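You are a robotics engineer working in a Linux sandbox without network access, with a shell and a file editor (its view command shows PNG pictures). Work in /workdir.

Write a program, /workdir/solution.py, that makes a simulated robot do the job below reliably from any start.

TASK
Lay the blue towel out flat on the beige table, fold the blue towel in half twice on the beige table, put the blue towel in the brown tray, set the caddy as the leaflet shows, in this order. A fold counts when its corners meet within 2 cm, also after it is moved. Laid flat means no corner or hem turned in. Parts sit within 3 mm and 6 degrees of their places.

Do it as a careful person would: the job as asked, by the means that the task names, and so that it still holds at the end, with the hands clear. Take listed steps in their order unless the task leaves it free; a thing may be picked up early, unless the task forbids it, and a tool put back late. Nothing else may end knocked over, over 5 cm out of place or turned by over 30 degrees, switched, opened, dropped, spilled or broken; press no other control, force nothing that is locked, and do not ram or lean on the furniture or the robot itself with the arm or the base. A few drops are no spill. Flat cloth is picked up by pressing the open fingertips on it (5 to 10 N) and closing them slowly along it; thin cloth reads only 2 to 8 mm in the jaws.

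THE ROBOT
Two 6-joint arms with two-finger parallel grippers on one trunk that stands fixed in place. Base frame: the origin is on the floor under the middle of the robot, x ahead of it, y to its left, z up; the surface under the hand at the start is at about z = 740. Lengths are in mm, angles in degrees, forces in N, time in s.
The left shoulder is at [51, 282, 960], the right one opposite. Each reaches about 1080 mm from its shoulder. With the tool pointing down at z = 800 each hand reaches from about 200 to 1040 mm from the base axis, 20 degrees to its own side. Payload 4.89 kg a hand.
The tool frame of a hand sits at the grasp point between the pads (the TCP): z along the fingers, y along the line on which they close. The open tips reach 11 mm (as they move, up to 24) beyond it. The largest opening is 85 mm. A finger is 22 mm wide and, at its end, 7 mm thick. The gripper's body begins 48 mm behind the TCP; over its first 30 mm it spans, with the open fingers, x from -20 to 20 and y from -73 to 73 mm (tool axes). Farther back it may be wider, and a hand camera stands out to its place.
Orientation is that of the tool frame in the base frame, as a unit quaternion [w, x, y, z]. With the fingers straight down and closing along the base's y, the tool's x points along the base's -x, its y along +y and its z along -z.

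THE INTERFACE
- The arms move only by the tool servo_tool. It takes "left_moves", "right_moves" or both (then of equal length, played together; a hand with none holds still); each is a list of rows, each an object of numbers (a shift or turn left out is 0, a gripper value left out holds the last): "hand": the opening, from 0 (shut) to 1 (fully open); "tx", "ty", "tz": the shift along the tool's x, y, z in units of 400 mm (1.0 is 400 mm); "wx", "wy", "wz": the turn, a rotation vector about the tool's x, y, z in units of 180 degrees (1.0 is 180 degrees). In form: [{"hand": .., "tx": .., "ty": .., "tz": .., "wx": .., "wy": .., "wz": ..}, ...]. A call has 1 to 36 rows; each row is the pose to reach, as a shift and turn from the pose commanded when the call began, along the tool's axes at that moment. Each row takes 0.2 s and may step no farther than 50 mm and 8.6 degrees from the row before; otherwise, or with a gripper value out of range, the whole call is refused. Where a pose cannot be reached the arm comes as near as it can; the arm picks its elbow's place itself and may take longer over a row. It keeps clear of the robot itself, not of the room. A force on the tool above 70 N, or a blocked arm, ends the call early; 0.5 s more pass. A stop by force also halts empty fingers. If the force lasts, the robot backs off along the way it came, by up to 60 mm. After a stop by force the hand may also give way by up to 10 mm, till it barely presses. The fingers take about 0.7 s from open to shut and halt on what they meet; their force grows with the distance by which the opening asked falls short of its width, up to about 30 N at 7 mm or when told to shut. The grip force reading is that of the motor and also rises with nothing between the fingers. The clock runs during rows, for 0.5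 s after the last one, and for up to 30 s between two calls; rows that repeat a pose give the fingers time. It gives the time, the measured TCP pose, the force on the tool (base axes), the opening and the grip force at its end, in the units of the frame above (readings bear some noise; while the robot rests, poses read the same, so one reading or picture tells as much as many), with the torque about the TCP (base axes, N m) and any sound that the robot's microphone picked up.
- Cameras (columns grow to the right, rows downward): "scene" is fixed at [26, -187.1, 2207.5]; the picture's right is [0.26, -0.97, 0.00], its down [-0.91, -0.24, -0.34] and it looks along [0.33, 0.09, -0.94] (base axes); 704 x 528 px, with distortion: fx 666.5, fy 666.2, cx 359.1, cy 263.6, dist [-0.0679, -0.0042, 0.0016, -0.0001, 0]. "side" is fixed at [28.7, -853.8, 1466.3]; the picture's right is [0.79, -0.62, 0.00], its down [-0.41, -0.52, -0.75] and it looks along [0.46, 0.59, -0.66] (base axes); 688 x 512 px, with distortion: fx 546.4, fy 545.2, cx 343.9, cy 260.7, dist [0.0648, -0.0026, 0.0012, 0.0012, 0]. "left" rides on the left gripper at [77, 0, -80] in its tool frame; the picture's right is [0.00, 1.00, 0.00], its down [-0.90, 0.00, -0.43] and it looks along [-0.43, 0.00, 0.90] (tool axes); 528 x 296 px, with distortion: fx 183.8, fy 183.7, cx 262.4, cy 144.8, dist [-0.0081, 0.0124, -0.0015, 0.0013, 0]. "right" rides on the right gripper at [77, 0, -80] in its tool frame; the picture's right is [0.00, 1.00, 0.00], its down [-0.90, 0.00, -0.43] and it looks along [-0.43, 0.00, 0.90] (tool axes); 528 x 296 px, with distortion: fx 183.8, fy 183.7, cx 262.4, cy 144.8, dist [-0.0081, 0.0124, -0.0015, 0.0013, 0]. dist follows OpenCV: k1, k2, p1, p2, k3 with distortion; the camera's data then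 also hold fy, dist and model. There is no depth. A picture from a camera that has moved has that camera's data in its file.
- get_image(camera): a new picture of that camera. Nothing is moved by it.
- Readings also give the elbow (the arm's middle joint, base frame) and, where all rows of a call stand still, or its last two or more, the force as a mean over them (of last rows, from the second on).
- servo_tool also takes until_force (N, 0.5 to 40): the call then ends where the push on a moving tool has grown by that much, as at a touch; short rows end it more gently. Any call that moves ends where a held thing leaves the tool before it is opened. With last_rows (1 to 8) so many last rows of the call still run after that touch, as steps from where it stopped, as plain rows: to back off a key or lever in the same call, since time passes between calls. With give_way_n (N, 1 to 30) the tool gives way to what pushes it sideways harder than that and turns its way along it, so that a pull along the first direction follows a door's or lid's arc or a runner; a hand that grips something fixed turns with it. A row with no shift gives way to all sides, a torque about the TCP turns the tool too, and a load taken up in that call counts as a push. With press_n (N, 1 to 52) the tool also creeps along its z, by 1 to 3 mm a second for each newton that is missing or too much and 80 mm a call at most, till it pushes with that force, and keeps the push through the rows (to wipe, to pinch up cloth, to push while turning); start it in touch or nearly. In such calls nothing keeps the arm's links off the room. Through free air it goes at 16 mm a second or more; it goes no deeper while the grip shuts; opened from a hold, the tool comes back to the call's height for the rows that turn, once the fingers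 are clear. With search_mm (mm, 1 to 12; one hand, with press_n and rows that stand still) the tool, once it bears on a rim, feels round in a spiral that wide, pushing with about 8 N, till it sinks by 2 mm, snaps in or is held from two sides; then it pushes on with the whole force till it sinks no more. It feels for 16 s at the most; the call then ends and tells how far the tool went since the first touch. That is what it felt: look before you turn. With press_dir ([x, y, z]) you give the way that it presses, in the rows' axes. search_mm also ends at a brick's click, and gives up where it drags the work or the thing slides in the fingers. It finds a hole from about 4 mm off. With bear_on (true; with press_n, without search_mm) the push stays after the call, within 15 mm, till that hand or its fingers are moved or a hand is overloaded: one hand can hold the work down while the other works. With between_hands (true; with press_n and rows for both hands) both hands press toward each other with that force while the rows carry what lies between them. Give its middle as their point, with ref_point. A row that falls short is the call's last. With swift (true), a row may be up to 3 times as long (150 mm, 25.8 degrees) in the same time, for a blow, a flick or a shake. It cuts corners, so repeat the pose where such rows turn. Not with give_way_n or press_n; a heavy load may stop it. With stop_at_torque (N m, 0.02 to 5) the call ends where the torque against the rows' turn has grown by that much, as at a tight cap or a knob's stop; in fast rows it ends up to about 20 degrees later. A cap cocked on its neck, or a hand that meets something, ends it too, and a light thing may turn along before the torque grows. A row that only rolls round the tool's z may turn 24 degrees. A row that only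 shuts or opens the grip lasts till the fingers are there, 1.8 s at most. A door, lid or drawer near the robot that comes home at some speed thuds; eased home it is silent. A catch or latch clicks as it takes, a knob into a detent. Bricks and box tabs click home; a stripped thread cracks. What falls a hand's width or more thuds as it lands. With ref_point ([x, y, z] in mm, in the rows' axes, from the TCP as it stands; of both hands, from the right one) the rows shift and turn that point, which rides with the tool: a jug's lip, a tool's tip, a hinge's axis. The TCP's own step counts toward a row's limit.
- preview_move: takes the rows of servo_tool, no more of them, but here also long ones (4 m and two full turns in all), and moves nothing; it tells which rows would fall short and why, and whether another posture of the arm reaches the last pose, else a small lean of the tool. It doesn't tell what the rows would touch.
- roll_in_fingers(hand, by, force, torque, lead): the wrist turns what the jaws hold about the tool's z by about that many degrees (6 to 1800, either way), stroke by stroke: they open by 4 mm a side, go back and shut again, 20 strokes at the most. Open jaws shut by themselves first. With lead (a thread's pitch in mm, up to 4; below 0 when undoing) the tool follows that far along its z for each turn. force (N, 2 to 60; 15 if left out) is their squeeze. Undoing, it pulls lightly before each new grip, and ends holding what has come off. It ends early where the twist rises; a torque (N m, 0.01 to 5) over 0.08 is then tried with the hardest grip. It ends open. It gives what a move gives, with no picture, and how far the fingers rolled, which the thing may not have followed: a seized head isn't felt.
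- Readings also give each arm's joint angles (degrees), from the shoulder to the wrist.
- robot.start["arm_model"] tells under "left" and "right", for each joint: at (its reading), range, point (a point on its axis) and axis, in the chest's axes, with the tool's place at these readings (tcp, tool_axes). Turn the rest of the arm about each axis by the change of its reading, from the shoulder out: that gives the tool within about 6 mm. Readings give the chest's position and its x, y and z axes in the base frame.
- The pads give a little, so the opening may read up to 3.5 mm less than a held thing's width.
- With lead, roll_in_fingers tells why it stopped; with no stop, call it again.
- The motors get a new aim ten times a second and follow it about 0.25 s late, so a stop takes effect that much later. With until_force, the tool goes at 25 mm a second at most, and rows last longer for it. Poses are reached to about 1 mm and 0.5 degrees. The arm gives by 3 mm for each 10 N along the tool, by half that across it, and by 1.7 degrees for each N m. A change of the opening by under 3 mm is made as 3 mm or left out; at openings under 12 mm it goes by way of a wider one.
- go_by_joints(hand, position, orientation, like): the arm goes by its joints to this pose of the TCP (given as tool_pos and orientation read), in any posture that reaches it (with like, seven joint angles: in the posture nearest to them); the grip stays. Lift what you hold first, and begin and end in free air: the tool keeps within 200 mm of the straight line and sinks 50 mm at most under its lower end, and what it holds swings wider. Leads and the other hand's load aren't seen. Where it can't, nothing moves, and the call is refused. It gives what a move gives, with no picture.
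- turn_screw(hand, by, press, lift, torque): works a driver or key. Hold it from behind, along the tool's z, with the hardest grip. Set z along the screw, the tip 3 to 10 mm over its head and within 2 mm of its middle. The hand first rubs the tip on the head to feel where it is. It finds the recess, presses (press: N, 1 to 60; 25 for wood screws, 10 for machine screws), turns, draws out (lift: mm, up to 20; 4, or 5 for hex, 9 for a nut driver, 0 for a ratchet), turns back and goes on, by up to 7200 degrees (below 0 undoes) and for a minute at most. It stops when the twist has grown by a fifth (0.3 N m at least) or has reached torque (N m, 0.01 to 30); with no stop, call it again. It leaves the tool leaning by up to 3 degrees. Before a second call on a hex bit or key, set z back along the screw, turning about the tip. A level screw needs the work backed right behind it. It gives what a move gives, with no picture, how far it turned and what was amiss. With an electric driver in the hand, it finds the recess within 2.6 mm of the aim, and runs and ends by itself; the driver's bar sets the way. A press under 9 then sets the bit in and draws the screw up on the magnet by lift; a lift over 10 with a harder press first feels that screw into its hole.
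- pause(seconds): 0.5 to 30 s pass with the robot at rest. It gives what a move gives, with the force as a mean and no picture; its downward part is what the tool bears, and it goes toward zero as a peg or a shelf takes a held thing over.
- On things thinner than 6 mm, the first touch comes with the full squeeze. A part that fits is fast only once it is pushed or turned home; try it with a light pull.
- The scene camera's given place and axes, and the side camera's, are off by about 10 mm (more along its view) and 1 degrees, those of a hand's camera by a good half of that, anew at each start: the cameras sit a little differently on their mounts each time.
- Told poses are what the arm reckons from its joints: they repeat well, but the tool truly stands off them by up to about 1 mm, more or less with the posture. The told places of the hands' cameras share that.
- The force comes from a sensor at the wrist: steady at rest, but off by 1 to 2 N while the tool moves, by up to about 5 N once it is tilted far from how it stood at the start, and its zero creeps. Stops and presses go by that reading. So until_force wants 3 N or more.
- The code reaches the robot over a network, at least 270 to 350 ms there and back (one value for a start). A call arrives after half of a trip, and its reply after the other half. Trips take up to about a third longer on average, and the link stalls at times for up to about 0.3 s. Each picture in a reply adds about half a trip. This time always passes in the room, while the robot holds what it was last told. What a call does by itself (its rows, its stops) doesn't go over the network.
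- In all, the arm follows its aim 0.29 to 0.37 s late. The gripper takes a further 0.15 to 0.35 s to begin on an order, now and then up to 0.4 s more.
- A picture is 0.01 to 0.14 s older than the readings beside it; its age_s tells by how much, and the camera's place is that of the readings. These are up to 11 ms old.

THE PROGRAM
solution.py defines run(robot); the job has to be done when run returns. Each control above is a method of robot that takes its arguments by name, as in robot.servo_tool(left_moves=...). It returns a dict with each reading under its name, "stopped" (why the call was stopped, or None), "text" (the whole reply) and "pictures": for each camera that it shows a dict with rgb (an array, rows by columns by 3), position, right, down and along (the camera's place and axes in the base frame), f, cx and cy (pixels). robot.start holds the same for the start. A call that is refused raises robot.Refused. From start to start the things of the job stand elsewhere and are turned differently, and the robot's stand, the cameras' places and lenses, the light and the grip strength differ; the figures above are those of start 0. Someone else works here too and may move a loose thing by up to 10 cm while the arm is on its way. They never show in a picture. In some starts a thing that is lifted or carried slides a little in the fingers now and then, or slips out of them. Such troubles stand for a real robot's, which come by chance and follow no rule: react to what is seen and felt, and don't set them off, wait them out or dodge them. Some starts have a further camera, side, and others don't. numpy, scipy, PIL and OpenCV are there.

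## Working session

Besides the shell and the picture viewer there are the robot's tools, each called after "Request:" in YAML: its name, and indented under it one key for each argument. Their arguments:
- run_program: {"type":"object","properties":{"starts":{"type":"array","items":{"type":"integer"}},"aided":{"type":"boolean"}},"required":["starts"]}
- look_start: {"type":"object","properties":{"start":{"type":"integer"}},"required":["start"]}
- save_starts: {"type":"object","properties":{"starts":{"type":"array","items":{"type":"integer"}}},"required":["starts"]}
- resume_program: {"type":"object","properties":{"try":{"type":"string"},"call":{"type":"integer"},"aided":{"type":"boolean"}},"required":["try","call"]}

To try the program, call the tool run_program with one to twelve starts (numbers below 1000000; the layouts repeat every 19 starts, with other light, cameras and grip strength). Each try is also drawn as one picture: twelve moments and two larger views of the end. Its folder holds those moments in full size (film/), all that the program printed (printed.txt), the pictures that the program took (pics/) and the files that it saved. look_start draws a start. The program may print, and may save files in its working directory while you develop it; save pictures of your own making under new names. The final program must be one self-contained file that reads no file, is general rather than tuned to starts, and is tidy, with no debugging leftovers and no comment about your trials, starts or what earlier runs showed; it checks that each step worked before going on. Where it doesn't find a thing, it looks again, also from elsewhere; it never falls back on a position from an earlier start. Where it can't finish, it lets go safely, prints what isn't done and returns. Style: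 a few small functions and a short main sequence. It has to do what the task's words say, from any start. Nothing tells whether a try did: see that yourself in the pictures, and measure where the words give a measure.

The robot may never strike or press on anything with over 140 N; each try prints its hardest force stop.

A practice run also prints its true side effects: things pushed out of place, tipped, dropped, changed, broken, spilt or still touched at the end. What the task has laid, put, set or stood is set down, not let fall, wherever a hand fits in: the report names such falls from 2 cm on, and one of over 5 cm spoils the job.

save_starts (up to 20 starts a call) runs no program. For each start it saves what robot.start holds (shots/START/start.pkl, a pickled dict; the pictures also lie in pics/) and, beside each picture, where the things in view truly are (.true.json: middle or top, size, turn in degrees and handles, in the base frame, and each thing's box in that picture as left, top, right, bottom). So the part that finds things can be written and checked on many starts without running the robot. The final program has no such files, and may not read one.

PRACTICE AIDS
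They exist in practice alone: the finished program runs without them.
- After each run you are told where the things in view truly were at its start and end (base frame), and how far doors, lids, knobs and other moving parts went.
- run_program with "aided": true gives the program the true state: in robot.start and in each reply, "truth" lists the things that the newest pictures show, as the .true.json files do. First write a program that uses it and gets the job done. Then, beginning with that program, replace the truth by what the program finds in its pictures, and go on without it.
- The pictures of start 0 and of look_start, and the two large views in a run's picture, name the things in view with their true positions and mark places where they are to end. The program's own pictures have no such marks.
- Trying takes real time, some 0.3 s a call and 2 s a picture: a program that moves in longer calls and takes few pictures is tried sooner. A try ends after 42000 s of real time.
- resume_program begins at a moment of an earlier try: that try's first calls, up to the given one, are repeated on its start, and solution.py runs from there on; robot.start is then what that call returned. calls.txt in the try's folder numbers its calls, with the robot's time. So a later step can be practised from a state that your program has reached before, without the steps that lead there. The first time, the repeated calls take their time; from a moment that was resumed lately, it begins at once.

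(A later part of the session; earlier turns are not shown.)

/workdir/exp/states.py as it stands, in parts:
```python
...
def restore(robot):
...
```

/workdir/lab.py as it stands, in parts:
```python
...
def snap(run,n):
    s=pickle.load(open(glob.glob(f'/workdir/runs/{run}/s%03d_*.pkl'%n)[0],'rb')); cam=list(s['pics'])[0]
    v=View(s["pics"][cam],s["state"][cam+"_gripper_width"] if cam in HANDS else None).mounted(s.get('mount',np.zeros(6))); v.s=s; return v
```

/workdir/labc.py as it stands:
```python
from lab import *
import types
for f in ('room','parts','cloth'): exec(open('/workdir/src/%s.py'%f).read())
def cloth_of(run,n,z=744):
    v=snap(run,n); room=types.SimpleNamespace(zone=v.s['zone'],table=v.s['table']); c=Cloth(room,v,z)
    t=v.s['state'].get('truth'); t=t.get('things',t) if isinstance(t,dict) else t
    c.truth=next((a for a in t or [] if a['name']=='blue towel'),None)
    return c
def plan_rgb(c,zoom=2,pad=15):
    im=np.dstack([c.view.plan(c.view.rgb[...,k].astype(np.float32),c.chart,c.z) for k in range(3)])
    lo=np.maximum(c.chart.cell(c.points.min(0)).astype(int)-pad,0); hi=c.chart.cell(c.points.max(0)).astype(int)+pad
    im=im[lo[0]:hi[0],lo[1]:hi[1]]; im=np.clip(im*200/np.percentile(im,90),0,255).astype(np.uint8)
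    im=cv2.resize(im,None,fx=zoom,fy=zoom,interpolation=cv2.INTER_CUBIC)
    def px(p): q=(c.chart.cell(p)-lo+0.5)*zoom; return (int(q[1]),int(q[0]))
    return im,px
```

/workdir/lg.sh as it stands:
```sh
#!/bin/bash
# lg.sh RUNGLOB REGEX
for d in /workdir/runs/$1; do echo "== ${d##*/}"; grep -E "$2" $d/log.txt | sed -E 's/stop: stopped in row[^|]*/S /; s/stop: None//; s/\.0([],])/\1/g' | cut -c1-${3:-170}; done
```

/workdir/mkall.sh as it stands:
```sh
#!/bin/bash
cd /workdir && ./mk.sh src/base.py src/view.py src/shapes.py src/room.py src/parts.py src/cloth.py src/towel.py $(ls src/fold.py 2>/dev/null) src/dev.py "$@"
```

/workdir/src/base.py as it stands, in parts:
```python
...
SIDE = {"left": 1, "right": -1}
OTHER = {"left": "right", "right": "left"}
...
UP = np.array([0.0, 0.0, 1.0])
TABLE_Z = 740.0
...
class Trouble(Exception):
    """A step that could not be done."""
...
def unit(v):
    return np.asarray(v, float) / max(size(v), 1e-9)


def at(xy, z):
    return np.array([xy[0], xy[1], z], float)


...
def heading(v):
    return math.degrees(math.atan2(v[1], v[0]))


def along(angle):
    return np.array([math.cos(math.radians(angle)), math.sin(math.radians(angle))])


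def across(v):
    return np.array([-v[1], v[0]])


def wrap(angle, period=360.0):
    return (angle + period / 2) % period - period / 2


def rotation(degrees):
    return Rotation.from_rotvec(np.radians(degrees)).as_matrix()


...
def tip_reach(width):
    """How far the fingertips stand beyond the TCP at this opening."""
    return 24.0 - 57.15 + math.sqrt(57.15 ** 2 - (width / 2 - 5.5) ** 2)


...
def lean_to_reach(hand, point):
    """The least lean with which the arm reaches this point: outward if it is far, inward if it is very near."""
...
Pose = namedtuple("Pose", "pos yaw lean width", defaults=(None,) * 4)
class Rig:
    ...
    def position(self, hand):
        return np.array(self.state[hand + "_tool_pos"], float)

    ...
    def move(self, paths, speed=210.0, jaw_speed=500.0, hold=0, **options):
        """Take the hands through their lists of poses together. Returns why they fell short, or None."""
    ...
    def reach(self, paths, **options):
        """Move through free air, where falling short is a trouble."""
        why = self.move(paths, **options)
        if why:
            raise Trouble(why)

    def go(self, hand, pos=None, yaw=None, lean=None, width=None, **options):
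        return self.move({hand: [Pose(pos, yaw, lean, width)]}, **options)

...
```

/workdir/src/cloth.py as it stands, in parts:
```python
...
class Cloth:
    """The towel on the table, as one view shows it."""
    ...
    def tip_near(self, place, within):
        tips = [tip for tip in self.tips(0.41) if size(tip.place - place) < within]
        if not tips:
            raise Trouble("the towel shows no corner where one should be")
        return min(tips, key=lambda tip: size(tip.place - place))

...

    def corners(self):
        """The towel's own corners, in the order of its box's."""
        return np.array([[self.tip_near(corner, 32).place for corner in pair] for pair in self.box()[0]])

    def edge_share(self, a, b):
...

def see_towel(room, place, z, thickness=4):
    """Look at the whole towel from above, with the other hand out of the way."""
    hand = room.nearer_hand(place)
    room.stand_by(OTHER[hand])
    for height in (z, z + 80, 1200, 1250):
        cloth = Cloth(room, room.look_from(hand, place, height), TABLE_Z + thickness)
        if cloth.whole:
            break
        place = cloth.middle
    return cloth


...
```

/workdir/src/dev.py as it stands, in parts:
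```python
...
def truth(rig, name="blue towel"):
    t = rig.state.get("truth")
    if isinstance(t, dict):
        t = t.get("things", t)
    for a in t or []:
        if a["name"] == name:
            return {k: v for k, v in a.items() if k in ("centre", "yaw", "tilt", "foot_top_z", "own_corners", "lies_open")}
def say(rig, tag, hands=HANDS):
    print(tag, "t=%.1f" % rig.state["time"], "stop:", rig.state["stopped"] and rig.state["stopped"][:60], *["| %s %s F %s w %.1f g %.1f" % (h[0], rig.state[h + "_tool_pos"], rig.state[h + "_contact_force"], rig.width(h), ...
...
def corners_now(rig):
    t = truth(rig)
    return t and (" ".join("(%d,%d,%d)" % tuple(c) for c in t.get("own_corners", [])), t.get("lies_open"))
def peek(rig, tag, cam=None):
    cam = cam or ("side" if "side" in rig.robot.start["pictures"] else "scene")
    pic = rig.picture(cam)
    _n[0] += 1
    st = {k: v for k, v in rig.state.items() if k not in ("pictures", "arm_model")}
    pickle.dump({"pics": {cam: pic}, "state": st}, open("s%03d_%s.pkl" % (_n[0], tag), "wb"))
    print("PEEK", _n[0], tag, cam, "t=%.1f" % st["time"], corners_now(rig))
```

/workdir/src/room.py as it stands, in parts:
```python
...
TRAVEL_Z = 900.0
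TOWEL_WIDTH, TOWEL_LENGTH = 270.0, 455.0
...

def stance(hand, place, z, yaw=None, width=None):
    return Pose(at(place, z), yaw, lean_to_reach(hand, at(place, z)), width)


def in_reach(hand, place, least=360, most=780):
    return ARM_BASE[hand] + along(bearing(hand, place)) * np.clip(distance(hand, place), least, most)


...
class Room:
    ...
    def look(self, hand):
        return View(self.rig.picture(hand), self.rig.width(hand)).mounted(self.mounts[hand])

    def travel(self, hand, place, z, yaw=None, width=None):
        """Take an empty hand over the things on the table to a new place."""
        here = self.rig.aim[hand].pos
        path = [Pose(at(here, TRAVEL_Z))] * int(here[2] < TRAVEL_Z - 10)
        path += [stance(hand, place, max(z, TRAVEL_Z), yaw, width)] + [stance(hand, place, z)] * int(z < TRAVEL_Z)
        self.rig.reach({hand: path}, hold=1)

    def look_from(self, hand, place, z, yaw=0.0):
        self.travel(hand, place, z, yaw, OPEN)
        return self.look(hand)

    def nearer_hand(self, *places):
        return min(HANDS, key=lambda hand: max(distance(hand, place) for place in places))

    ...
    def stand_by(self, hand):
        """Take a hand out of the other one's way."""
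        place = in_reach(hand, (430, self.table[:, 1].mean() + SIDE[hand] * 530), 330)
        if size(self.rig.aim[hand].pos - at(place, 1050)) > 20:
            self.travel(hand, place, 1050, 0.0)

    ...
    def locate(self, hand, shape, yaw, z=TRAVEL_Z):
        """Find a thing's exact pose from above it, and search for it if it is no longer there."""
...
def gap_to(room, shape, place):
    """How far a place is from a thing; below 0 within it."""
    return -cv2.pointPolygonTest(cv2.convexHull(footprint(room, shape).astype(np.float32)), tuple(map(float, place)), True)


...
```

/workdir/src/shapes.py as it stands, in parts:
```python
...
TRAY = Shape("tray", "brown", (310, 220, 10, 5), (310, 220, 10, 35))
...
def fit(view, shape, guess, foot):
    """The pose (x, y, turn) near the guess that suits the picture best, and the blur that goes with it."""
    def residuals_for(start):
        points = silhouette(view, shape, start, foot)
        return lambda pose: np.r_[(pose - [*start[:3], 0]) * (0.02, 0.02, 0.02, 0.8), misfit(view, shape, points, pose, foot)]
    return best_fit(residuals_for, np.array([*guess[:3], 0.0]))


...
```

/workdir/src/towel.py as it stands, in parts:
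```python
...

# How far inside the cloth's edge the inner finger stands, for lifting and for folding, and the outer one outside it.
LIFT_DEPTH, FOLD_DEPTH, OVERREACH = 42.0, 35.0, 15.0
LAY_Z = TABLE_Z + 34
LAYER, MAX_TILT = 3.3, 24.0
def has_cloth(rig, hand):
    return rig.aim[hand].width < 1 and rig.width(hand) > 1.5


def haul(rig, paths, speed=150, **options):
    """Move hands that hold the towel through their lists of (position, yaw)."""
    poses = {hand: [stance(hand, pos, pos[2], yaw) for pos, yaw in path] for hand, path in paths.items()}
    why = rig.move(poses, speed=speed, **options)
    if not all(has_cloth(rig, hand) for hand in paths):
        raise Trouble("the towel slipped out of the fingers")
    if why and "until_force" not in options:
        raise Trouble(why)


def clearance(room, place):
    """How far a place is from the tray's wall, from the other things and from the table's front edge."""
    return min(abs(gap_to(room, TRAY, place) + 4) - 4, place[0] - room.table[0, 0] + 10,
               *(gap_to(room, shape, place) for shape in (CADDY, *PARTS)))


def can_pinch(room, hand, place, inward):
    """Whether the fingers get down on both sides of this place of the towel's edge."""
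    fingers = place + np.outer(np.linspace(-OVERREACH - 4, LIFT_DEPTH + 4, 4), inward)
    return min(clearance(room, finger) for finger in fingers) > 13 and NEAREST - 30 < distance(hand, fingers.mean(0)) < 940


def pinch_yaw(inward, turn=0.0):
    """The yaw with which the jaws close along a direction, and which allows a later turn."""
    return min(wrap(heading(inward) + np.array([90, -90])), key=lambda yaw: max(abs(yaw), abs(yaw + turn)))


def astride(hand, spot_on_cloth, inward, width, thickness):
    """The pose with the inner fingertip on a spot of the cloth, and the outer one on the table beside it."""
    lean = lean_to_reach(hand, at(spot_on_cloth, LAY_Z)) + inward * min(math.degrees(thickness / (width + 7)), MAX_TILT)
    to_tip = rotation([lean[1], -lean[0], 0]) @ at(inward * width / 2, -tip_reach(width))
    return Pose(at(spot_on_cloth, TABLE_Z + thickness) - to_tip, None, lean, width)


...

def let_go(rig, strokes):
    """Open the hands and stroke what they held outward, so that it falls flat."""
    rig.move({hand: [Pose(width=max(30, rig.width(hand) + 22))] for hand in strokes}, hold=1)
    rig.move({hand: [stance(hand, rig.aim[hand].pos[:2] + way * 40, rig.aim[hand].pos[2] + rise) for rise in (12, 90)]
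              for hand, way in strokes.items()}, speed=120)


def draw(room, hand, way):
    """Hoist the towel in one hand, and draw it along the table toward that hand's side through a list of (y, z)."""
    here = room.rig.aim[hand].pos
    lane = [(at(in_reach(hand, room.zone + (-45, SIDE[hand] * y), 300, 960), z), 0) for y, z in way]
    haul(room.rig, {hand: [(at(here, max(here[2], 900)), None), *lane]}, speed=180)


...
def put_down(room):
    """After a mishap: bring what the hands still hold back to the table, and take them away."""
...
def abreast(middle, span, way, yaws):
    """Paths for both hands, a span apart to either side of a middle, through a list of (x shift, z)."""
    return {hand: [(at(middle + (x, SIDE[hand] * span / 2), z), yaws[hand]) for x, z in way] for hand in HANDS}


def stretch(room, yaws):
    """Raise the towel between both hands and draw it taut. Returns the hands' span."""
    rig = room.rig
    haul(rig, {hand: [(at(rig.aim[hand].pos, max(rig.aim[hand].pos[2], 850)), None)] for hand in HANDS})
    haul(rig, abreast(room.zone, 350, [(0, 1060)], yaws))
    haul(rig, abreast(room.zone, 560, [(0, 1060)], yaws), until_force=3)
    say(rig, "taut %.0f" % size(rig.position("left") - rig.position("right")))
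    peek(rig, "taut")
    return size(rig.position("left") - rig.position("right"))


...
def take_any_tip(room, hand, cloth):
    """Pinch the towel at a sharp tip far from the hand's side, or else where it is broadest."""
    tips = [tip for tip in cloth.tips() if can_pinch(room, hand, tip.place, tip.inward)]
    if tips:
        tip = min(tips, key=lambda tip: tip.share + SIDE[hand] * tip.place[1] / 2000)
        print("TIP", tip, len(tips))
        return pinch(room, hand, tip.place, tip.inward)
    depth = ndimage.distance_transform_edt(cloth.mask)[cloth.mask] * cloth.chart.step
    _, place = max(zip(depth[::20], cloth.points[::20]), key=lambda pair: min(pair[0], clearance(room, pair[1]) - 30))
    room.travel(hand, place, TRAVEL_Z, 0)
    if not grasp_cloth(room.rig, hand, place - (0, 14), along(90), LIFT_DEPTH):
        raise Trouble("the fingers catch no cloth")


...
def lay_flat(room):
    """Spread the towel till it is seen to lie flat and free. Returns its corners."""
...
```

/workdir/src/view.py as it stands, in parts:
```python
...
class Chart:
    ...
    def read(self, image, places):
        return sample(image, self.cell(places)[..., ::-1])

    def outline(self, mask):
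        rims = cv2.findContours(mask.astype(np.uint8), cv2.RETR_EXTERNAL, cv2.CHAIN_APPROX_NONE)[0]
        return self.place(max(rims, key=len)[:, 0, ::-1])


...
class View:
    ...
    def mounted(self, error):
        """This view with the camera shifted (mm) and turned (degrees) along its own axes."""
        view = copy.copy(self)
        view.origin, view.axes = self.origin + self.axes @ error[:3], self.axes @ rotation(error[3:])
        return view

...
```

```bash
cd /workdir && cp -r src src_ctx4 && python3 - <<'EOF'
import re
def sub(path, old, new, count=1):
    s=open(path).read(); assert old in s, (path, old); open(path,'w').write(s.replace(old,new,count))

sub('src/room.py','''def stance(hand, place, z, yaw=None, width=None):
    return Pose(at(place, z), yaw, lean_to_reach(hand, at(place, z)), width)
''','''def stance(hand, place, z, yaw=None, width=None):
    return Pose(at(place, z), yaw, lean_to_reach(hand, at(place, z)), width)
''')

sub('src/cloth.py','''    def corners(self):
        """The towel's own corners, in the order of its box's."""
        return np.array([[self.tip_near(corner, 32).place for corner in pair] for pair in self.box()[0]])
''','''    def corner(self, place, inwards):
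        """The square corner that just holds the layers near a place; inwards are the two ways along its sides."""
        rim = self.outline[np.linalg.norm(self.outline - place, axis=1) < 45]
        if len(rim) < 15:
            raise Trouble("the towel shows no corner where one should be")
        return np.linalg.solve(inwards, np.percentile(rim @ np.transpose(inwards), 4, axis=0))

    def corners(self):
        """The towel's own corners, in the order of its box's."""
        box = self.box()[0]
        return np.array([[self.corner(box[i, k], sides_from(box, i, k)) for k in (0, 1)] for i in (0, 1)])
''')
sub('src/cloth.py','''def see_towel(''','''def sides_from(corners, i, k):
    """The ways from one corner along the towel's length and along its width."""
    return np.array([unit(corners[i, 1 - k] - corners[i, k]), unit(corners[1 - i, k] - corners[i, k])])


def see_towel(''')

s=open('src/towel.py').read()
a=s.index('def haul('); b=s.index('def clearance(')
s=s[:a]+'''def haul(rig, paths, speed=150, **options):
    """Move hands that hold the towel through their lists of poses."""
    why = rig.move(paths, speed=speed, **options)
    if not all(has_cloth(rig, hand) for hand in paths):
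        raise Trouble("the towel slipped out of the fingers")
    if why and "until_force" not in options:
        raise Trouble(why)


'''+s[b:]
a=s.index('def astride('); b=s.index('def let_go(')
s=s[:a]+'''def fingertip_at(hand, point, side, width, tilt):
    """The pose that has the tip of the finger on this side at a point, with the fingers leaning by tilt."""
    lean = tilt + lean_to_reach(hand, point + at(-4.2 * tilt, 24))
    return Pose(point - rotation([lean[1], -lean[0], 0]) @ at(side * width / 2, -tip_reach(width)), None, lean, width)


def astride(hand, place, inward, width, thickness):
    """The pose with the inner fingertip on a place of the cloth, and the outer one on the table beside it."""
    tilt = inward * min(math.degrees(thickness / (width + 7)), MAX_TILT)
    return fingertip_at(hand, at(place, TABLE_Z + thickness), inward, width, tilt)


def grasp_cloth(rig, hand, edge, inward, depth, layers=1):
    """Press the open fingertips down astride the cloth's edge, and draw the outer one up to the inner one."""
    first, *rest = (astride(hand, edge + inward * depth, inward, width, layers * LAYER)
                    for width in np.linspace(depth + OVERREACH, 6 + 6 * layers, 4))
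    rig.reach({hand: [first._replace(pos=at(first.pos, 850)), Pose(first.pos + UP * 25)]})
    rig.go(hand, first.pos - UP * 12, speed=50, until_force=4)
    say(rig, "touch %.1f" % (rig.position(hand)[2] - first.pos[2]), [hand])
    rest = [pose._replace(pos=pose.pos + rig.aim[hand].pos - first.pos) for pose in rest]
    rig.move({hand: [*rest, Pose(width=0)]}, speed=22, press_n=7)
    rig.go(hand, rig.position(hand) + UP * 12, speed=60)
    say(rig, "shut", [hand])
    if has_cloth(rig, hand) and rig.state[hand + "_grasp_force"] < 12:
        rig.move({hand: [Pose(width=3.3), Pose(width=0)]})
        say(rig, "again", [hand])
    peek(rig, "shut", hand)
    return has_cloth(rig, hand)


def pinch(room, hand, place, inward, turn=0.0, depth=LIFT_DEPTH, layers=1, find=None):
    """Look closely at the towel's edge, and pinch it at the tip there, or at the place that find picks."""
    if not can_pinch(room, hand, place, inward):
        raise Trouble("there is no room for the fingers at the towel's edge")
    for _ in range(3):
        cloth = Cloth(room, room.look_from(hand, place, TRAVEL_Z, pinch_yaw(inward, turn)), TABLE_Z + layers * LAYER)
        place = find(cloth) if find else cloth.tip_near(place, 35).place
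        if grasp_cloth(room.rig, hand, place, inward, depth, layers):
            return place
        let_go(room.rig, {hand: -inward / 2})
    raise Trouble("the fingers catch no cloth")


'''+s[b:]
s=s.replace('''    lane = [(at(in_reach(hand, room.zone + (-45, SIDE[hand] * y), 300, 960), z), 0) for y, z in way]
    haul(room.rig, {hand: [(at(here, max(here[2], 900)), None), *lane]}, speed=180)''','''    lane = [stance(hand, in_reach(hand, room.zone + (-45, SIDE[hand] * y), 300, 960), z, 0) for y, z in way]
    haul(room.rig, {hand: [stance(hand, here, max(here[2], 900)), *lane]}, speed=180)''')
s=s.replace('''[(at(middle + (x, SIDE[hand] * span / 2), z), yaws[hand]) for x, z in way]''','''[stance(hand, middle + (x, SIDE[hand] * span / 2), z, yaws[hand]) for x, z in way]''')
s=s.replace('''[(at(rig.aim[hand].pos, max(rig.aim[hand].pos[2], 850)), None)]''','''[stance(hand, rig.aim[hand].pos, max(rig.aim[hand].pos[2], 850))]''')
s=s.replace('''        return pinch(room, hand, tip.place, tip.inward)
    depth''','''        pinch(room, hand, tip.place, tip.inward)
        return
    depth''')
s=s.replace("LIFT_DEPTH, FOLD_DEPTH, OVERREACH = 42.0, 35.0, 15.0","LIFT_DEPTH, OVERREACH = 42.0, 13.0")
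s=s.replace("# How far inside the cloth's edge the inner finger stands, for lifting and for folding, and the outer one outside it.","# How far inside the cloth's edge the inner finger stands for lifting, and the outer one outside it.")
open('src/towel.py','w').write(s)
EOF
cat > src/fold.py <<'EOF'


# ---------------------------------------------------------------- folding the towel

# The way of a hem over the towel: shares of its length and of its height.
SWING = ((0.08, 0.4), (0.25, 0.85), (0.5, 1), (0.75, 0.75), (0.92, 0.35), (1, 0))
# By the number of layers: how far from the edge they are pinched, and how far from their corner.
DEPTHS, SHIFTS = {1: 35.0, 2: 45.0, 4: 45.0}, {1: 28.0, 2: 45.0, 4: 58.0}
# The second fold makes the inner layers creep out by this much; the first one allows for it.
CREEP = 19.0
TRAY_FLOOR = TABLE_Z + 5


def pinch_edge(room, hand, corner, inward, aside, layers, turn=0.0):
    """Pinch all layers of an edge near their corner. Returns where the inner finger has pinned them."""
    shift = aside * SHIFTS[layers]
    edge = pinch(room, hand, corner + shift, inward, turn, DEPTHS[layers], layers, lambda cloth: cloth.corner(corner, (inward, aside)) + shift)
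    return edge + inward * DEPTHS[layers]


def leading(hand, place, z, way, width=0):
    """The pose that has the hinder fingertip over a place, with the fingers leaning the way that they go."""
    return fingertip_at(hand, at(place, z), -way, width, way * 15)


def swing(hand, start, end, z, peak):
    """The poses that take a pinched edge over the towel, and end at height z."""
    return [leading(hand, start + (end - start) * run, z + peak * up, unit(end - start)) for run, up in SWING]


def lay_edges(rig, spots, z, width=60):
    """Pin the cloth at each hand's (place, way) with the hinder finger, and open the other, so that the edge unrolls."""
    haul(rig, {hand: [leading(hand, place, z, way)] for hand, (place, way) in spots.items()}, speed=60, hold=1)
    peek(rig, "pinned", [*spots][-1])
    say(rig, "pinned", spots)
    rig.move({hand: [leading(hand, place, z, way, w) for w in np.linspace(max(rig.width(hand), 6) + 8, width, 7)]
              for hand, (place, way) in spots.items()}, hold=2)
    peek(rig, "opened", [*spots][-1])
    rig.move({hand: [Pose(rig.aim[hand].pos + at(way * 10, 70))] for hand, (_, way) in spots.items()}, speed=100)


def is_oblong(cloth, width, length):
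    """Whether the folded towel has the outline that it has when its corners meet."""
    sides = cloth.box()[1]
    fill = cloth.spread * TOWEL_WIDTH * TOWEL_LENGTH / sides.prod()
    print("OBLONG?", sides, "%.3f" % fill, cloth.corners().reshape(4, 2).round().tolist())
    return np.all(np.abs(sides - (width, length)) < 35) and fill > 0.8


def fold_lengthwise(room, corners):
    """Lay the far hem on the near one with both hands. Returns the strip's corners."""
    paths, spots = {}, {}
    for hand, k, inset in (("left", 1, 0.75 * CREEP), ("right", 0, -0.15 * CREEP)):
        aside, inward = sides_from(corners, 1, k)
        start = pinch_edge(room, hand, corners[1, k], inward, aside, 1)
        end = corners[0, k] + aside * (SHIFTS[1] + inset) - inward * (DEPTHS[1] + 4)
        paths[hand], spots[hand] = swing(hand, start, end, TABLE_Z + 20, 60), (end, inward)
    haul(room.rig, paths, speed=120)
    lay_edges(room.rig, spots, TABLE_Z + 9)
    strip = see_towel(room, (3 * corners[0] + corners[1]).mean(0) / 4, 1030, 7)
    if not is_oblong(strip, TOWEL_WIDTH / 2, TOWEL_LENGTH):
        raise Trouble("the first fold is askew")
    return strip.corners()


def fold_across(room, corners):
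    """Draw the strip clear of the tray, and lay its left end on its right end. Returns the packet's corners."""
    rig, (inward, aside) = room.rig, sides_from(corners, 0, 1)
    hand, slide = room.nearer_hand(*corners[0]), -inward * np.clip(60 - gap_to(room, TRAY, corners[:, 0].mean(0)), 0, 45)
    room.stand_by(OTHER[hand])
    start = pinch_edge(room, hand, corners[0, 1], inward, aside, 2) + slide
    goal, offset = corners[0, 0] + slide, aside * SHIFTS[2] - inward * (DEPTHS[2] + 4)
    haul(rig, {hand: [leading(hand, start, TABLE_Z + 22, inward), *swing(hand, start, goal + offset, TABLE_Z + 34, 105)]}, speed=120, hold=1)
    for _ in range(2):
        goal = Cloth(room, room.look(hand), TABLE_Z + 7).corner(goal, (-inward, aside))
        print("GOAL", goal, corners_now(rig))
        haul(rig, {hand: [leading(hand, goal + offset, TABLE_Z + 30, inward)]}, speed=60, hold=1)
    lay_edges(rig, {hand: (goal + offset, inward)}, TABLE_Z + 19, 68)
    packet = see_towel(room, (3 * corners[:, 0] + corners[:, 1]).mean(0) / 4 + slide, 960, 12)
    if not is_oblong(packet, TOWEL_WIDTH / 2, TOWEL_LENGTH / 2):
        raise Trouble("the second fold is askew")
    return packet.corners()


def put_in_tray(room, corners):
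    """Lift the packet by its open end, and lay it lengthwise in the tray."""
    rig, (inward, aside) = room.rig, sides_from(corners, 0, 0)
    hand = room.nearer_hand(corners[0, 0], room.poses[TRAY])
    room.stand_by(OTHER[hand])
    tray = room.locate(hand, TRAY, 0, 1020)
    way = along(wrap(tray[2], 180))
    turn = wrap(heading(-way) - heading(inward))
    start = pinch_edge(room, hand, corners[0, 0], inward, aside, 4, turn)
    lane, yaw = tray[:2] + across(way) * (TOWEL_WIDTH / 4 + 3 - SHIFTS[4]), rig.aim[hand].yaw + turn
    haul(rig, {hand: [*(stance(hand, start + inward * run, z) for run, z in ((10, 850), (60, 940), (120, 1010))),
                      stance(hand, lane - way * 120, 1010, yaw)]}, hold=2)
    peek(rig, "hung", hand)
    haul(rig, {hand: [stance(hand, lane + way * run, z) for run, z in ((-115, 955), (-80, 925), (25, 845))]}, speed=100)
    lay_edges(rig, {hand: (lane + way * (112 - DEPTHS[4]), way)}, TRAY_FLOOR + RELEASE, 78)
    packet = see_towel(room, tray[:2], 980, 17)
    room.poses[TRAY] = fit(packet.view, TRAY, tray, TABLE_Z)[:3]
    print("IN TRAY", room.poses[TRAY], max(gap_to(room, TRAY, place) for place in packet.outline))
    if not is_oblong(packet, TOWEL_WIDTH / 2, TOWEL_LENGTH / 2) or max(gap_to(room, TRAY, place) for place in packet.outline) > -7:
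        raise Trouble("the towel doesn't lie neatly in the tray")


def stow_towel(room):
    """Lay the towel flat, fold it twice and put it in the tray; if a step goes wrong, begin again."""
    for _ in range(ROUNDS):
        corners = lay_flat(room)
        try:
            return put_in_tray(room, fold_across(room, fold_lengthwise(room, corners)))
        except Trouble:
            put_down(room)
    raise Trouble("the towel could not be folded and put in the tray")
ROUNDS = 1
RELEASE = 32
EOF
cat > exp/r.py <<'EOF'


def run(robot):
    room, t = restore(robot)
    with contextlib.suppress(Trouble):
        corners = see_towel(room, room.zone, 1120).corners()
        print("CORNERS", corners.reshape(4, 2).round().tolist())
        put_in_tray(room, fold_across(room, fold_lengthwise(room, corners)))
EOF
cat > t.py <<'EOF'
from labc import *
for run,ns in (('017_start27',(1,8,11,13)),('018_start29',(1,8,11,13)),('019_start23',(1,8,11,13))):
    for n,z in zip(ns,(744,747,747,752)):
        if n==11:
            v=snap(run,n); s0=snap(run,1).s; m=snap(run,13 if 'left' not in v.s['pics'] or True else 13).s['mount']
            v=v.mounted(m); c=Cloth(types.SimpleNamespace(zone=s0['zone'],table=s0['table']),v,z)
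            print(run,n,c.corner(strip[0,0],((0,1),(1,0))).round()); continue
        c=cloth_of(run,n,z); k=c.corners()
        if n==8: strip=k
        print(run,n,k.reshape(4,2).round().astype(int).tolist(),[[int(x) for x in p[:2]] for p in c.truth['own_corners']])
EOF
python3 t.py; ./mkall.sh exp/states.py exp/r.py
```

```text
017_start27 1 [[303, -528], [305, -66], [575, -527], [582, -72]] [[309, -71], [581, -80], [573, -521], [307, -524]]
017_start27 8 [[306, -544], [306, -72], [444, -538], [446, -67]] [[311, -73], [306, -87], [318, -540], [308, -525]]
017_start27 11 [ 300. -543.]
017_start27 13 [[296, -551], [295, -309], [442, -552], [440, -308]] [[296, -542], [295, -547], [315, -544], [305, -530]]
018_start29 1 [[370, -331], [372, 129], [644, -325], [648, 127]] [[374, 127], [638, 116], [637, -322], [369, -330]]
018_start29 8 [[355, -326], [376, 132], [498, -337], [515, 135]] [[378, 130], [372, 123], [352, -314], [368, -327]]
018_start29 11 [ 356. -335.]
018_start29 13 [[352, -345], [352, -107], [496, -337], [494, -107]] [[351, -324], [351, -342], [354, -324], [370, -336]]
019_start23 1 [[363, 79], [372, 535], [638, 81], [645, 527]] [[375, 537], [642, 517], [630, 82], [367, 81]]
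019_start23 8 [[367, 75], [376, 535], [502, 75], [512, 539]] [[377, 538], [376, 529], [369, 79], [367, 82]]
019_start23 11 [364.  75.]
019_start23 13 [[359, 62], [353, 299], [501, 72], [494, 302]] [[358, 82], [361, 67], [369, 77], [367, 78]]
1282 /workdir/solution.py
```

```bash
cd /workdir && sed -i 's/lane, yaw = tray\[:2\] + across(way)/lane, yaw = tray[:2] - across(way)/' src/fold.py && ./mkall.sh exp/states.py exp/r.py
```

```text
1282 /workdir/solution.py
```

Request:
resume_program:
  try: "013_start29"
  call: 118
  aided: true

```text
start 29: the program ran to its end; ended at 366 s after 65 calls; force stops 0; side effects: none; picture: runs/020_start29/film.png
truly, at the start (base frame, mm): blue towel middle [538.0, -129.0, 763.0], its own corners [[468.0, -106.0, 743.0], [558.0, -212.0, 743.0], [668.0, -65.0, 743.0], [437.0, -50.0, 751.0]], 25% lying open; beige table top [678.0, -100.0, 740.0], turned -90.0 degrees; brown tray top [518.0, -480.0, 745.0], turned -90.0 degrees; tooth mug middle [534.0, 100.0, 784.0], turned 86.0 degrees; bud jar middle [352.0, 281.0, 775.0], turned 167.0 degrees; jar lid middle [527.0, 320.0, 754.0], turned -74.0 degrees; guest soap dish middle [511.0, 427.0, 751.0], turned -64.0 degrees; pink guest soap middle [411.0, 189.0, 752.0], turned -180.0 degrees; basin caddy middle [638.0, 265.0, 749.0], turned -90.0 degrees; towel tray middle [518.0, -480.0, 757.0], turned -90.0 degrees; leaflet middle [862.0, 64.0, 873.0], turned -81.0 degrees
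truly, at the end (base frame, mm): blue towel middle [525.0, -481.0, 757.0], its own corners [[628.0, -545.0, 769.0], [634.0, -537.0, 758.0], [650.0, -517.0, 751.0], [639.0, -553.0, 748.0]], 30% lying open; beige table top [678.0, -100.0, 740.0], turned -90.0 degrees; brown tray top [518.0, -480.0, 745.0], turned -90.0 degrees; tooth mug middle [435.0, 335.0, 784.0], turned 86.0 degrees; bud jar middle [352.0, 281.0, 775.0], turned 167.0 degrees; jar lid middle [527.0, 320.0, 754.0], turned -74.0 degrees; guest soap dish middle [511.0, 427.0, 751.0], turned -64.0 degrees; pink guest soap middle [393.0, 456.0, 752.0], turned -179.0 degrees; towel tray middle [518.0, -480.0, 757.0], turned -90.0 degrees; basin caddy middle [638.0, 265.0, 749.0], turned -90.0 degrees
```

```bash
cd /workdir; ./lg.sh "020_*" "seetowel|^shut|^again|PEEK|OBL|TROU|WHY|GOAL|^pinned|CORN|IN TR|^touch" 200 | sed -E 's/ g [0-9.]+//g'; python3 show.py "020_*" left,right pinned,opened,seetowel,shut,hung 4 400
```

```text
== 020_start29
LOOK 1 seetowel right t=243.9 ('(374,127,743) (638,116,749) (637,-322,743) (369,-330,745)', 0.98)
CORNERS [[370, -331], [372, 129], [644, -325], [648, 127]]
touch 0.8 t=253.2 S | l [630.6, 94.7, 763.5] F [0.4, 0.8, 3.1] w 48.4
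shut t=261.8  | l [614.2, 95, 776.9] F [-0.3, 0.6, -0.3] w 6.4
again t=263.4  | l [615.5, 94.8, 778.1] F [0.1, 0.2, -0.8] w 4.5
PEEK 3 shut left t=263.4 ('(374,127,743) (613,116,760) (637,-322,743) (368,-330,745)', 0.97)
touch 1.4 t=272.3 S | r [636, -297.5, 764.1] F [-0.4, 1.1, 2.2] w 48.4
shut t=276.6  | r [620.4, -297.6, 778.3] F [1.1, 1.1, 0.2] w 2.8
PEEK 5 shut right t=276.6 ('(374,127,743) (613,116,760) (619,-321,769) (368,-330,745)', 0.96)
PEEK 6 pinned right t=282.1 ('(374,127,743) (413,108,755) (414,-329,767) (363,-329,745)', 0.54)
pinned t=282.1  | l [416.9, 86.4, 773.6] F [-1.5, 1.1, 5.1] w 4.5 | r [415.4, -304.7, 774.4] F [-1.7, 0.5, 9.9] w 2.8
PEEK 7 opened right t=285.4 ('(373,128,743) (374,108,759) (390,-330,754) (363,-329,745)', 0.54)
LOOK 8 seetowel right t=296.2 ('(373,127,743) (374,108,756) (389,-330,751) (363,-329,745)', 0.55)
OBLONG? [159.5 476. ] 0.918 [[366, -333], [373, 127], [516, -339], [510, 133]]
touch 0.8 t=304.0 S | r [415.4, 115.6, 763.3] F [1, 1.5, 1.6] w 58.5
shut t=308.2  | r [414.6, 99.2, 778.7] F [2.4, 1.3, -1.5] w 6.7
PEEK 10 shut right t=308.2 ('(381,104,758) (382,91,784) (388,-328,751) (363,-326,745)', 0.52)
GOAL [ 362.4 -318.5] ('(380,-244,777) (377,-255,798) (386,-316,751) (361,-314,745)', 0.29)
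GOAL [ 358.5 -328.4] ('(374,-256,773) (370,-266,792) (383,-325,751) (357,-323,745)', 0.29)
PEEK 13 pinned right t=319.9 ('(370,-268,764) (367,-278,784) (378,-333,751) (352,-331,745)', 0.28)
pinned t=319.9  | r [404.5, -271.9, 783] F [0.7, -0.8, 5.8] w 7.3
PEEK 14 opened right t=323.1 ('(362,-314,769) (364,-322,754) (378,-334,750) (352,-333,745)', 0.28)
LOOK 15 seetowel right t=327.7 ('(362,-318,763) (364,-322,753) (378,-334,751) (353,-332,745)', 0.28)
OBLONG? [160.6 235.7] 0.924 [[353, -334], [352, -102], [504, -338], [510, -108]]
touch 0.4 t=338.9 S | r [410.7, -321.8, 766.3] F [0.3, -0.5, 2.5] w 58.0
shut t=342.8  | r [410.4, -311.9, 785.4] F [-0.8, 0.1, 0.5] w 9.5
PEEK 18 shut right t=342.8 ('(376,-286,799) (369,-311,794) (383,-322,767) (360,-317,780)', 0.26)
PEEK 19 hung right t=349.5 ('(367,-528,1009) (396,-533,1015) (414,-519,991) (412,-549,991)', 0.08)
PEEK 20 pinned right t=355.7 ('(552,-531,793) (576,-533,804) (599,-519,786) (603,-547,783)', 0.26)
pinned t=355.7  | r [579.9, -493, 800] F [0.3, 0.6, -0.5] w 8.7
PEEK 21 opened right t=358.9 ('(628,-545,769) (634,-537,758) (650,-517,751) (639,-553,748)', 0.3)
LOOK 22 seetowel right t=365.2 ('(628,-545,769) (634,-537,758) (650,-517,751) (639,-553,748)', 0.3)
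IN TRAY [ 518.3 -479.9   -0. ] -18.889170881919885
OBLONG? [162.9 239.8] 0.911 [[413, -572], [410, -412], [647, -550], [642, -401]]
```

View /workdir/v/a.png

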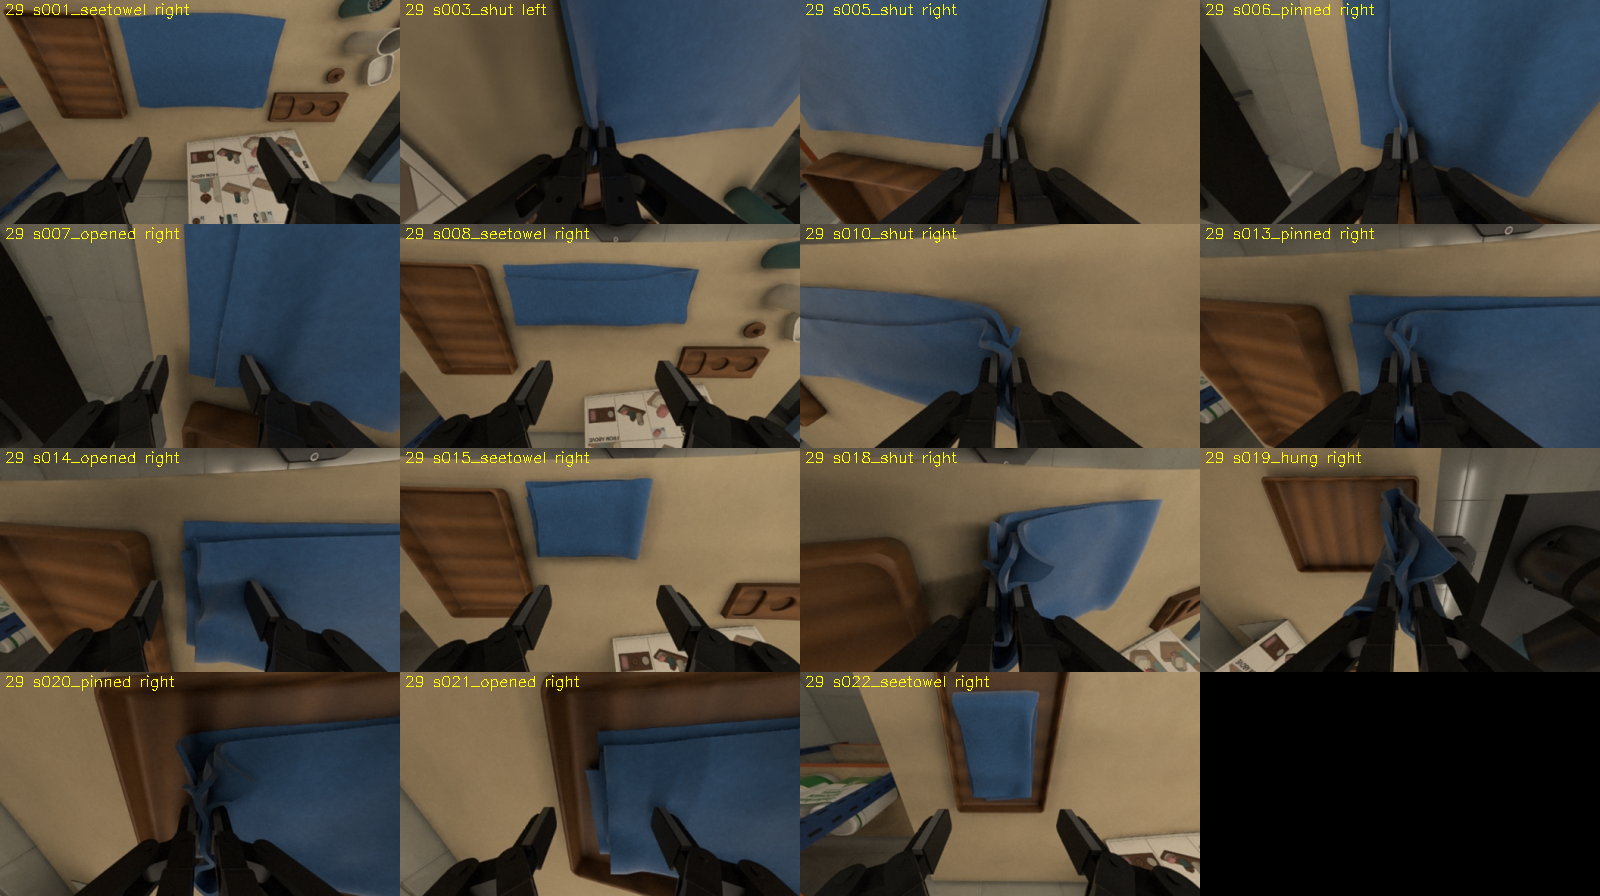

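```bash
cd /workdir
sed -i 's/DEPTHS, SHIFTS = {1: 35.0, 2: 45.0, 4: 45.0}/DEPTHS, SHIFTS = {1: 45.0, 2: 48.0, 4: 48.0}/; s/- inward \* (DEPTHS\[1\] + 4)/- inward * 44/' src/fold.py
cat > exp/r.py <<'EOF'


def stroke(room, hand, place, z, shift):
    rig = room.rig
    room.travel(hand, place, 830, 0, 0)
    rig.move({hand: [Pose(at(place, z + 24 + 15))]}, speed=150)
    rig.move({hand: [Pose(at(place, z + 24))]}, speed=40, hold=3)
    say(rig, "pressed %.0f" % (z - TABLE_Z), [hand])
    rig.move({hand: [Pose(at(place + shift, z + 24))]}, speed=25, hold=3)
    say(rig, "slid %s" % np.round(shift), [hand])
    rig.go(hand, at(place + shift, 830))
    peek(rig, "stroked", hand)


def run(robot):
    room, t = restore(robot)
    with contextlib.suppress(Trouble):
        corners = see_towel(room, room.zone, 1120).corners()
        print("CORNERS", corners.reshape(4, 2).round().tolist())
        strip = fold_lengthwise(room, corners)
        hand = room.nearer_hand(strip[0, 0])
        stroke(room, hand, strip[0, 0] + (45, 35), TABLE_Z + 10.5, np.array([-12, 0]))
        stroke(room, hand, strip[0, 0] + (35, 35), TABLE_Z + 8, np.array([12, 0]))
        strip = see_towel(room, strip.mean((0, 1)), 1030, 7).corners()
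        packet = fold_across(room, strip)
        stroke(room, hand, packet[0, 0] + (50, 45), TABLE_Z + 22, np.array([0, -12]))
        stroke(room, hand, packet[0, 0] + (50, 45), TABLE_Z + 19, np.array([0, -12]))
        stroke(room, hand, packet[0, 0] + (50, 35), TABLE_Z + 20, np.array([12, 0]))
        stroke(room, hand, packet[0, 0] + (55, 35), TABLE_Z + 15, np.array([-12, 0]))
EOF
./mkall.sh exp/states.py exp/r.py
```

```text
1303 /workdir/solution.py
```

Request:
resume_program:
  try: "013_start29"
  call: 118
  aided: true

```text
start 29: the program ran to its end; ended at 389 s after 83 calls; force stops 0; side effects: none; picture: runs/021_start29/film.png
truly, at the start (base frame, mm): blue towel middle [538.0, -129.0, 763.0], its own corners [[468.0, -106.0, 743.0], [558.0, -212.0, 743.0], [668.0, -65.0, 743.0], [437.0, -50.0, 751.0]], 25% lying open; beige table top [678.0, -100.0, 740.0], turned -90.0 degrees; brown tray top [518.0, -480.0, 745.0], turned -90.0 degrees; tooth mug middle [534.0, 100.0, 784.0], turned 86.0 degrees; bud jar middle [352.0, 281.0, 775.0], turned 167.0 degrees; jar lid middle [527.0, 320.0, 754.0], turned -74.0 degrees; guest soap dish middle [511.0, 427.0, 751.0], turned -64.0 degrees; pink guest soap middle [411.0, 189.0, 752.0], turned -180.0 degrees; basin caddy middle [638.0, 265.0, 749.0], turned -90.0 degrees; towel tray middle [518.0, -480.0, 757.0], turned -90.0 degrees; leaflet middle [862.0, 64.0, 873.0], turned -81.0 degrees
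truly, at the end (base frame, mm): blue towel middle [427.0, -231.0, 753.0], its own corners [[361.0, -328.0, 763.0], [372.0, -339.0, 758.0], [356.0, -342.0, 748.0], [373.0, -353.0, 744.0]], 27% lying open; beige table top [678.0, -100.0, 740.0], turned -90.0 degrees; brown tray top [518.0, -480.0, 745.0], turned -90.0 degrees; tooth mug middle [435.0, 335.0, 784.0], turned 86.0 degrees; bud jar middle [352.0, 281.0, 775.0], turned 167.0 degrees; jar lid middle [527.0, 320.0, 754.0], turned -74.0 degrees; guest soap dish middle [511.0, 427.0, 751.0], turned -64.0 degrees; pink guest soap middle [393.0, 456.0, 752.0], turned -179.0 degrees; towel tray middle [518.0, -480.0, 757.0], turned -90.0 degrees; basin caddy middle [638.0, 265.0, 749.0], turned -90.0 degrees
```

```bash
cd /workdir; ./lg.sh "021_*" "seetowel|^shut|^again|PEEK|OBL|TROU|WHY|GOAL|^pinned|CORN|IN TR|^pressed|^slid" 200 | sed -E 's/ g [0-9.]+//g'
```

```text
== 021_start29
LOOK 1 seetowel right t=243.9 ('(374,127,743) (638,116,749) (637,-322,743) (369,-330,745)', 0.98)
CORNERS [[370, -331], [372, 129], [644, -325], [648, 127]]
shut t=258.2  | l [605.1, 95.6, 778.3] F [0.1, 0.5, -1.3] w 3.9
PEEK 3 shut left t=258.2 ('(374,127,743) (603,115,762) (637,-322,743) (368,-330,745)', 0.96)
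shut t=275.8  | r [607.8, -298.1, 779.5] F [0.5, 1.1, 0] w 5.9
PEEK 5 shut right t=275.8 ('(372,126,743) (603,115,762) (606,-316,754) (377,-332,745)', 0.92)
PEEK 6 pinned right t=281.2 ('(371,125,743) (420,106,758) (415,-322,749) (377,-333,743)', 0.51)
pinned t=281.2  | l [422.9, 86, 774] F [-1.5, 1.2, 4.4] w 3.9 | r [419.4, -304.3, 773.7] F [-0.2, 1.3, 5.2] w 5.9
PEEK 7 opened right t=284.5 ('(369,126,743) (379,106,760) (359,-320,766) (375,-331,743)', 0.52)
LOOK 8 seetowel right t=295.2 ('(369,125,743) (378,107,758) (356,-318,745) (374,-331,743)', 0.52)
OBLONG? [153.5 476.1] 0.903 [[358, -328], [371, 127], [500, -340], [509, 133]]
pressed 10 t=302.1  | r [402.6, -293.9, 774.4] F [0, 0.3, 0.7] w 0.0
slid [-12   0] t=304.2  | r [392, -293.4, 774.7] F [1, 0.2, 0.3] w 0.0
PEEK 9 stroked right t=305.6 ('(369,125,743) (378,107,758) (349,-314,744) (365,-329,743)', 0.52)
pressed 8 t=311.6  | r [392.7, -293.3, 772.2] F [-0.3, 0.9, 1.4] w 0.0
slid [12  0] t=313.8  | r [404.8, -294.1, 772.3] F [0, 1.1, 1.8] w 0.0
PEEK 10 stroked right t=315.2 ('(369,125,743) (378,107,758) (360,-318,746) (377,-331,743)', 0.52)
LOOK 11 seetowel right t=318.4 ('(369,125,743) (378,107,758) (360,-318,746) (377,-331,743)', 0.52)
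shut t=330.4  | r [412.2, 93.9, 778.2] F [2.1, 1.1, -0.7] w 6.4
PEEK 13 shut right t=330.4 ('(375,103,753) (381,88,785) (358,-314,745) (374,-327,743)', 0.5)
GOAL [ 358.6 -320.6] ('(371,-237,774) (378,-250,805) (357,-310,746) (374,-323,743)', 0.28)
GOAL [ 356.5 -330.6] ('(365,-254,768) (371,-265,799) (354,-321,747) (371,-333,743)', 0.27)
PEEK 16 pinned right t=342.2 ('(363,-265,760) (370,-278,790) (352,-330,749) (369,-342,743)', 0.27)
pinned t=342.2  | r [402.5, -271.6, 783.4] F [1.8, 0.9, 4.3] w 6.4
PEEK 17 opened right t=345.4 ('(361,-308,777) (369,-328,758) (352,-331,748) (369,-342,743)', 0.27)
LOOK 18 seetowel right t=350.1 ('(360,-317,765) (369,-328,758) (352,-331,748) (369,-342,743)', 0.27)
OBLONG? [160.2 237.5] 0.887 [[354, -338], [350, -105], [504, -342], [508, -111]]
pressed 22 t=356.1  | r [403.5, -293.8, 785.8] F [0.4, 1, -0.3] w 0.0
slid [  0 -12] t=358.2  | r [403.5, -304.9, 785.9] F [0.1, 0.8, -0.2] w 0.0
PEEK 19 stroked right t=359.6 ('(360,-318,764) (369,-328,758) (352,-331,748) (369,-343,743)', 0.27)
pressed 19 t=365.6  | r [403.5, -294.2, 783.2] F [0.8, 0, 0.8] w 0.0
slid [  0 -12] t=367.9  | r [404, -304.6, 783.4] F [0.3, 1.5, 0.3] w 0.0
PEEK 20 stroked right t=369.2 ('(361,-328,764) (371,-338,758) (354,-341,748) (371,-352,743)', 0.28)
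pressed 20 t=375.2  | r [403, -303.3, 784.1] F [-0.3, 0.3, 0.2] w 0.0
slid [12  0] t=377.4  | r [415.9, -304.2, 783.6] F [0.2, 0.4, 1.4] w 0.0
PEEK 21 stroked right t=378.8 ('(374,-331,764) (384,-341,758) (368,-345,748) (386,-355,743)', 0.27)
pressed 15 t=384.7  | r [408.1, -303.8, 779.8] F [0.5, -0.1, 1.8] w 0.0
slid [-12   0] t=386.9  | r [397.2, -303.1, 779.3] F [1.1, 1, 2] w 0.0
PEEK 22 stroked right t=388.2 ('(361,-328,763) (372,-339,758) (356,-342,748) (373,-353,744)', 0.27)
```

```bash
cd /workdir
python3 show.py "021_*" left,right 3,5,6,7,8,13,16,17,18 3 528
```

```text
(no output)
```

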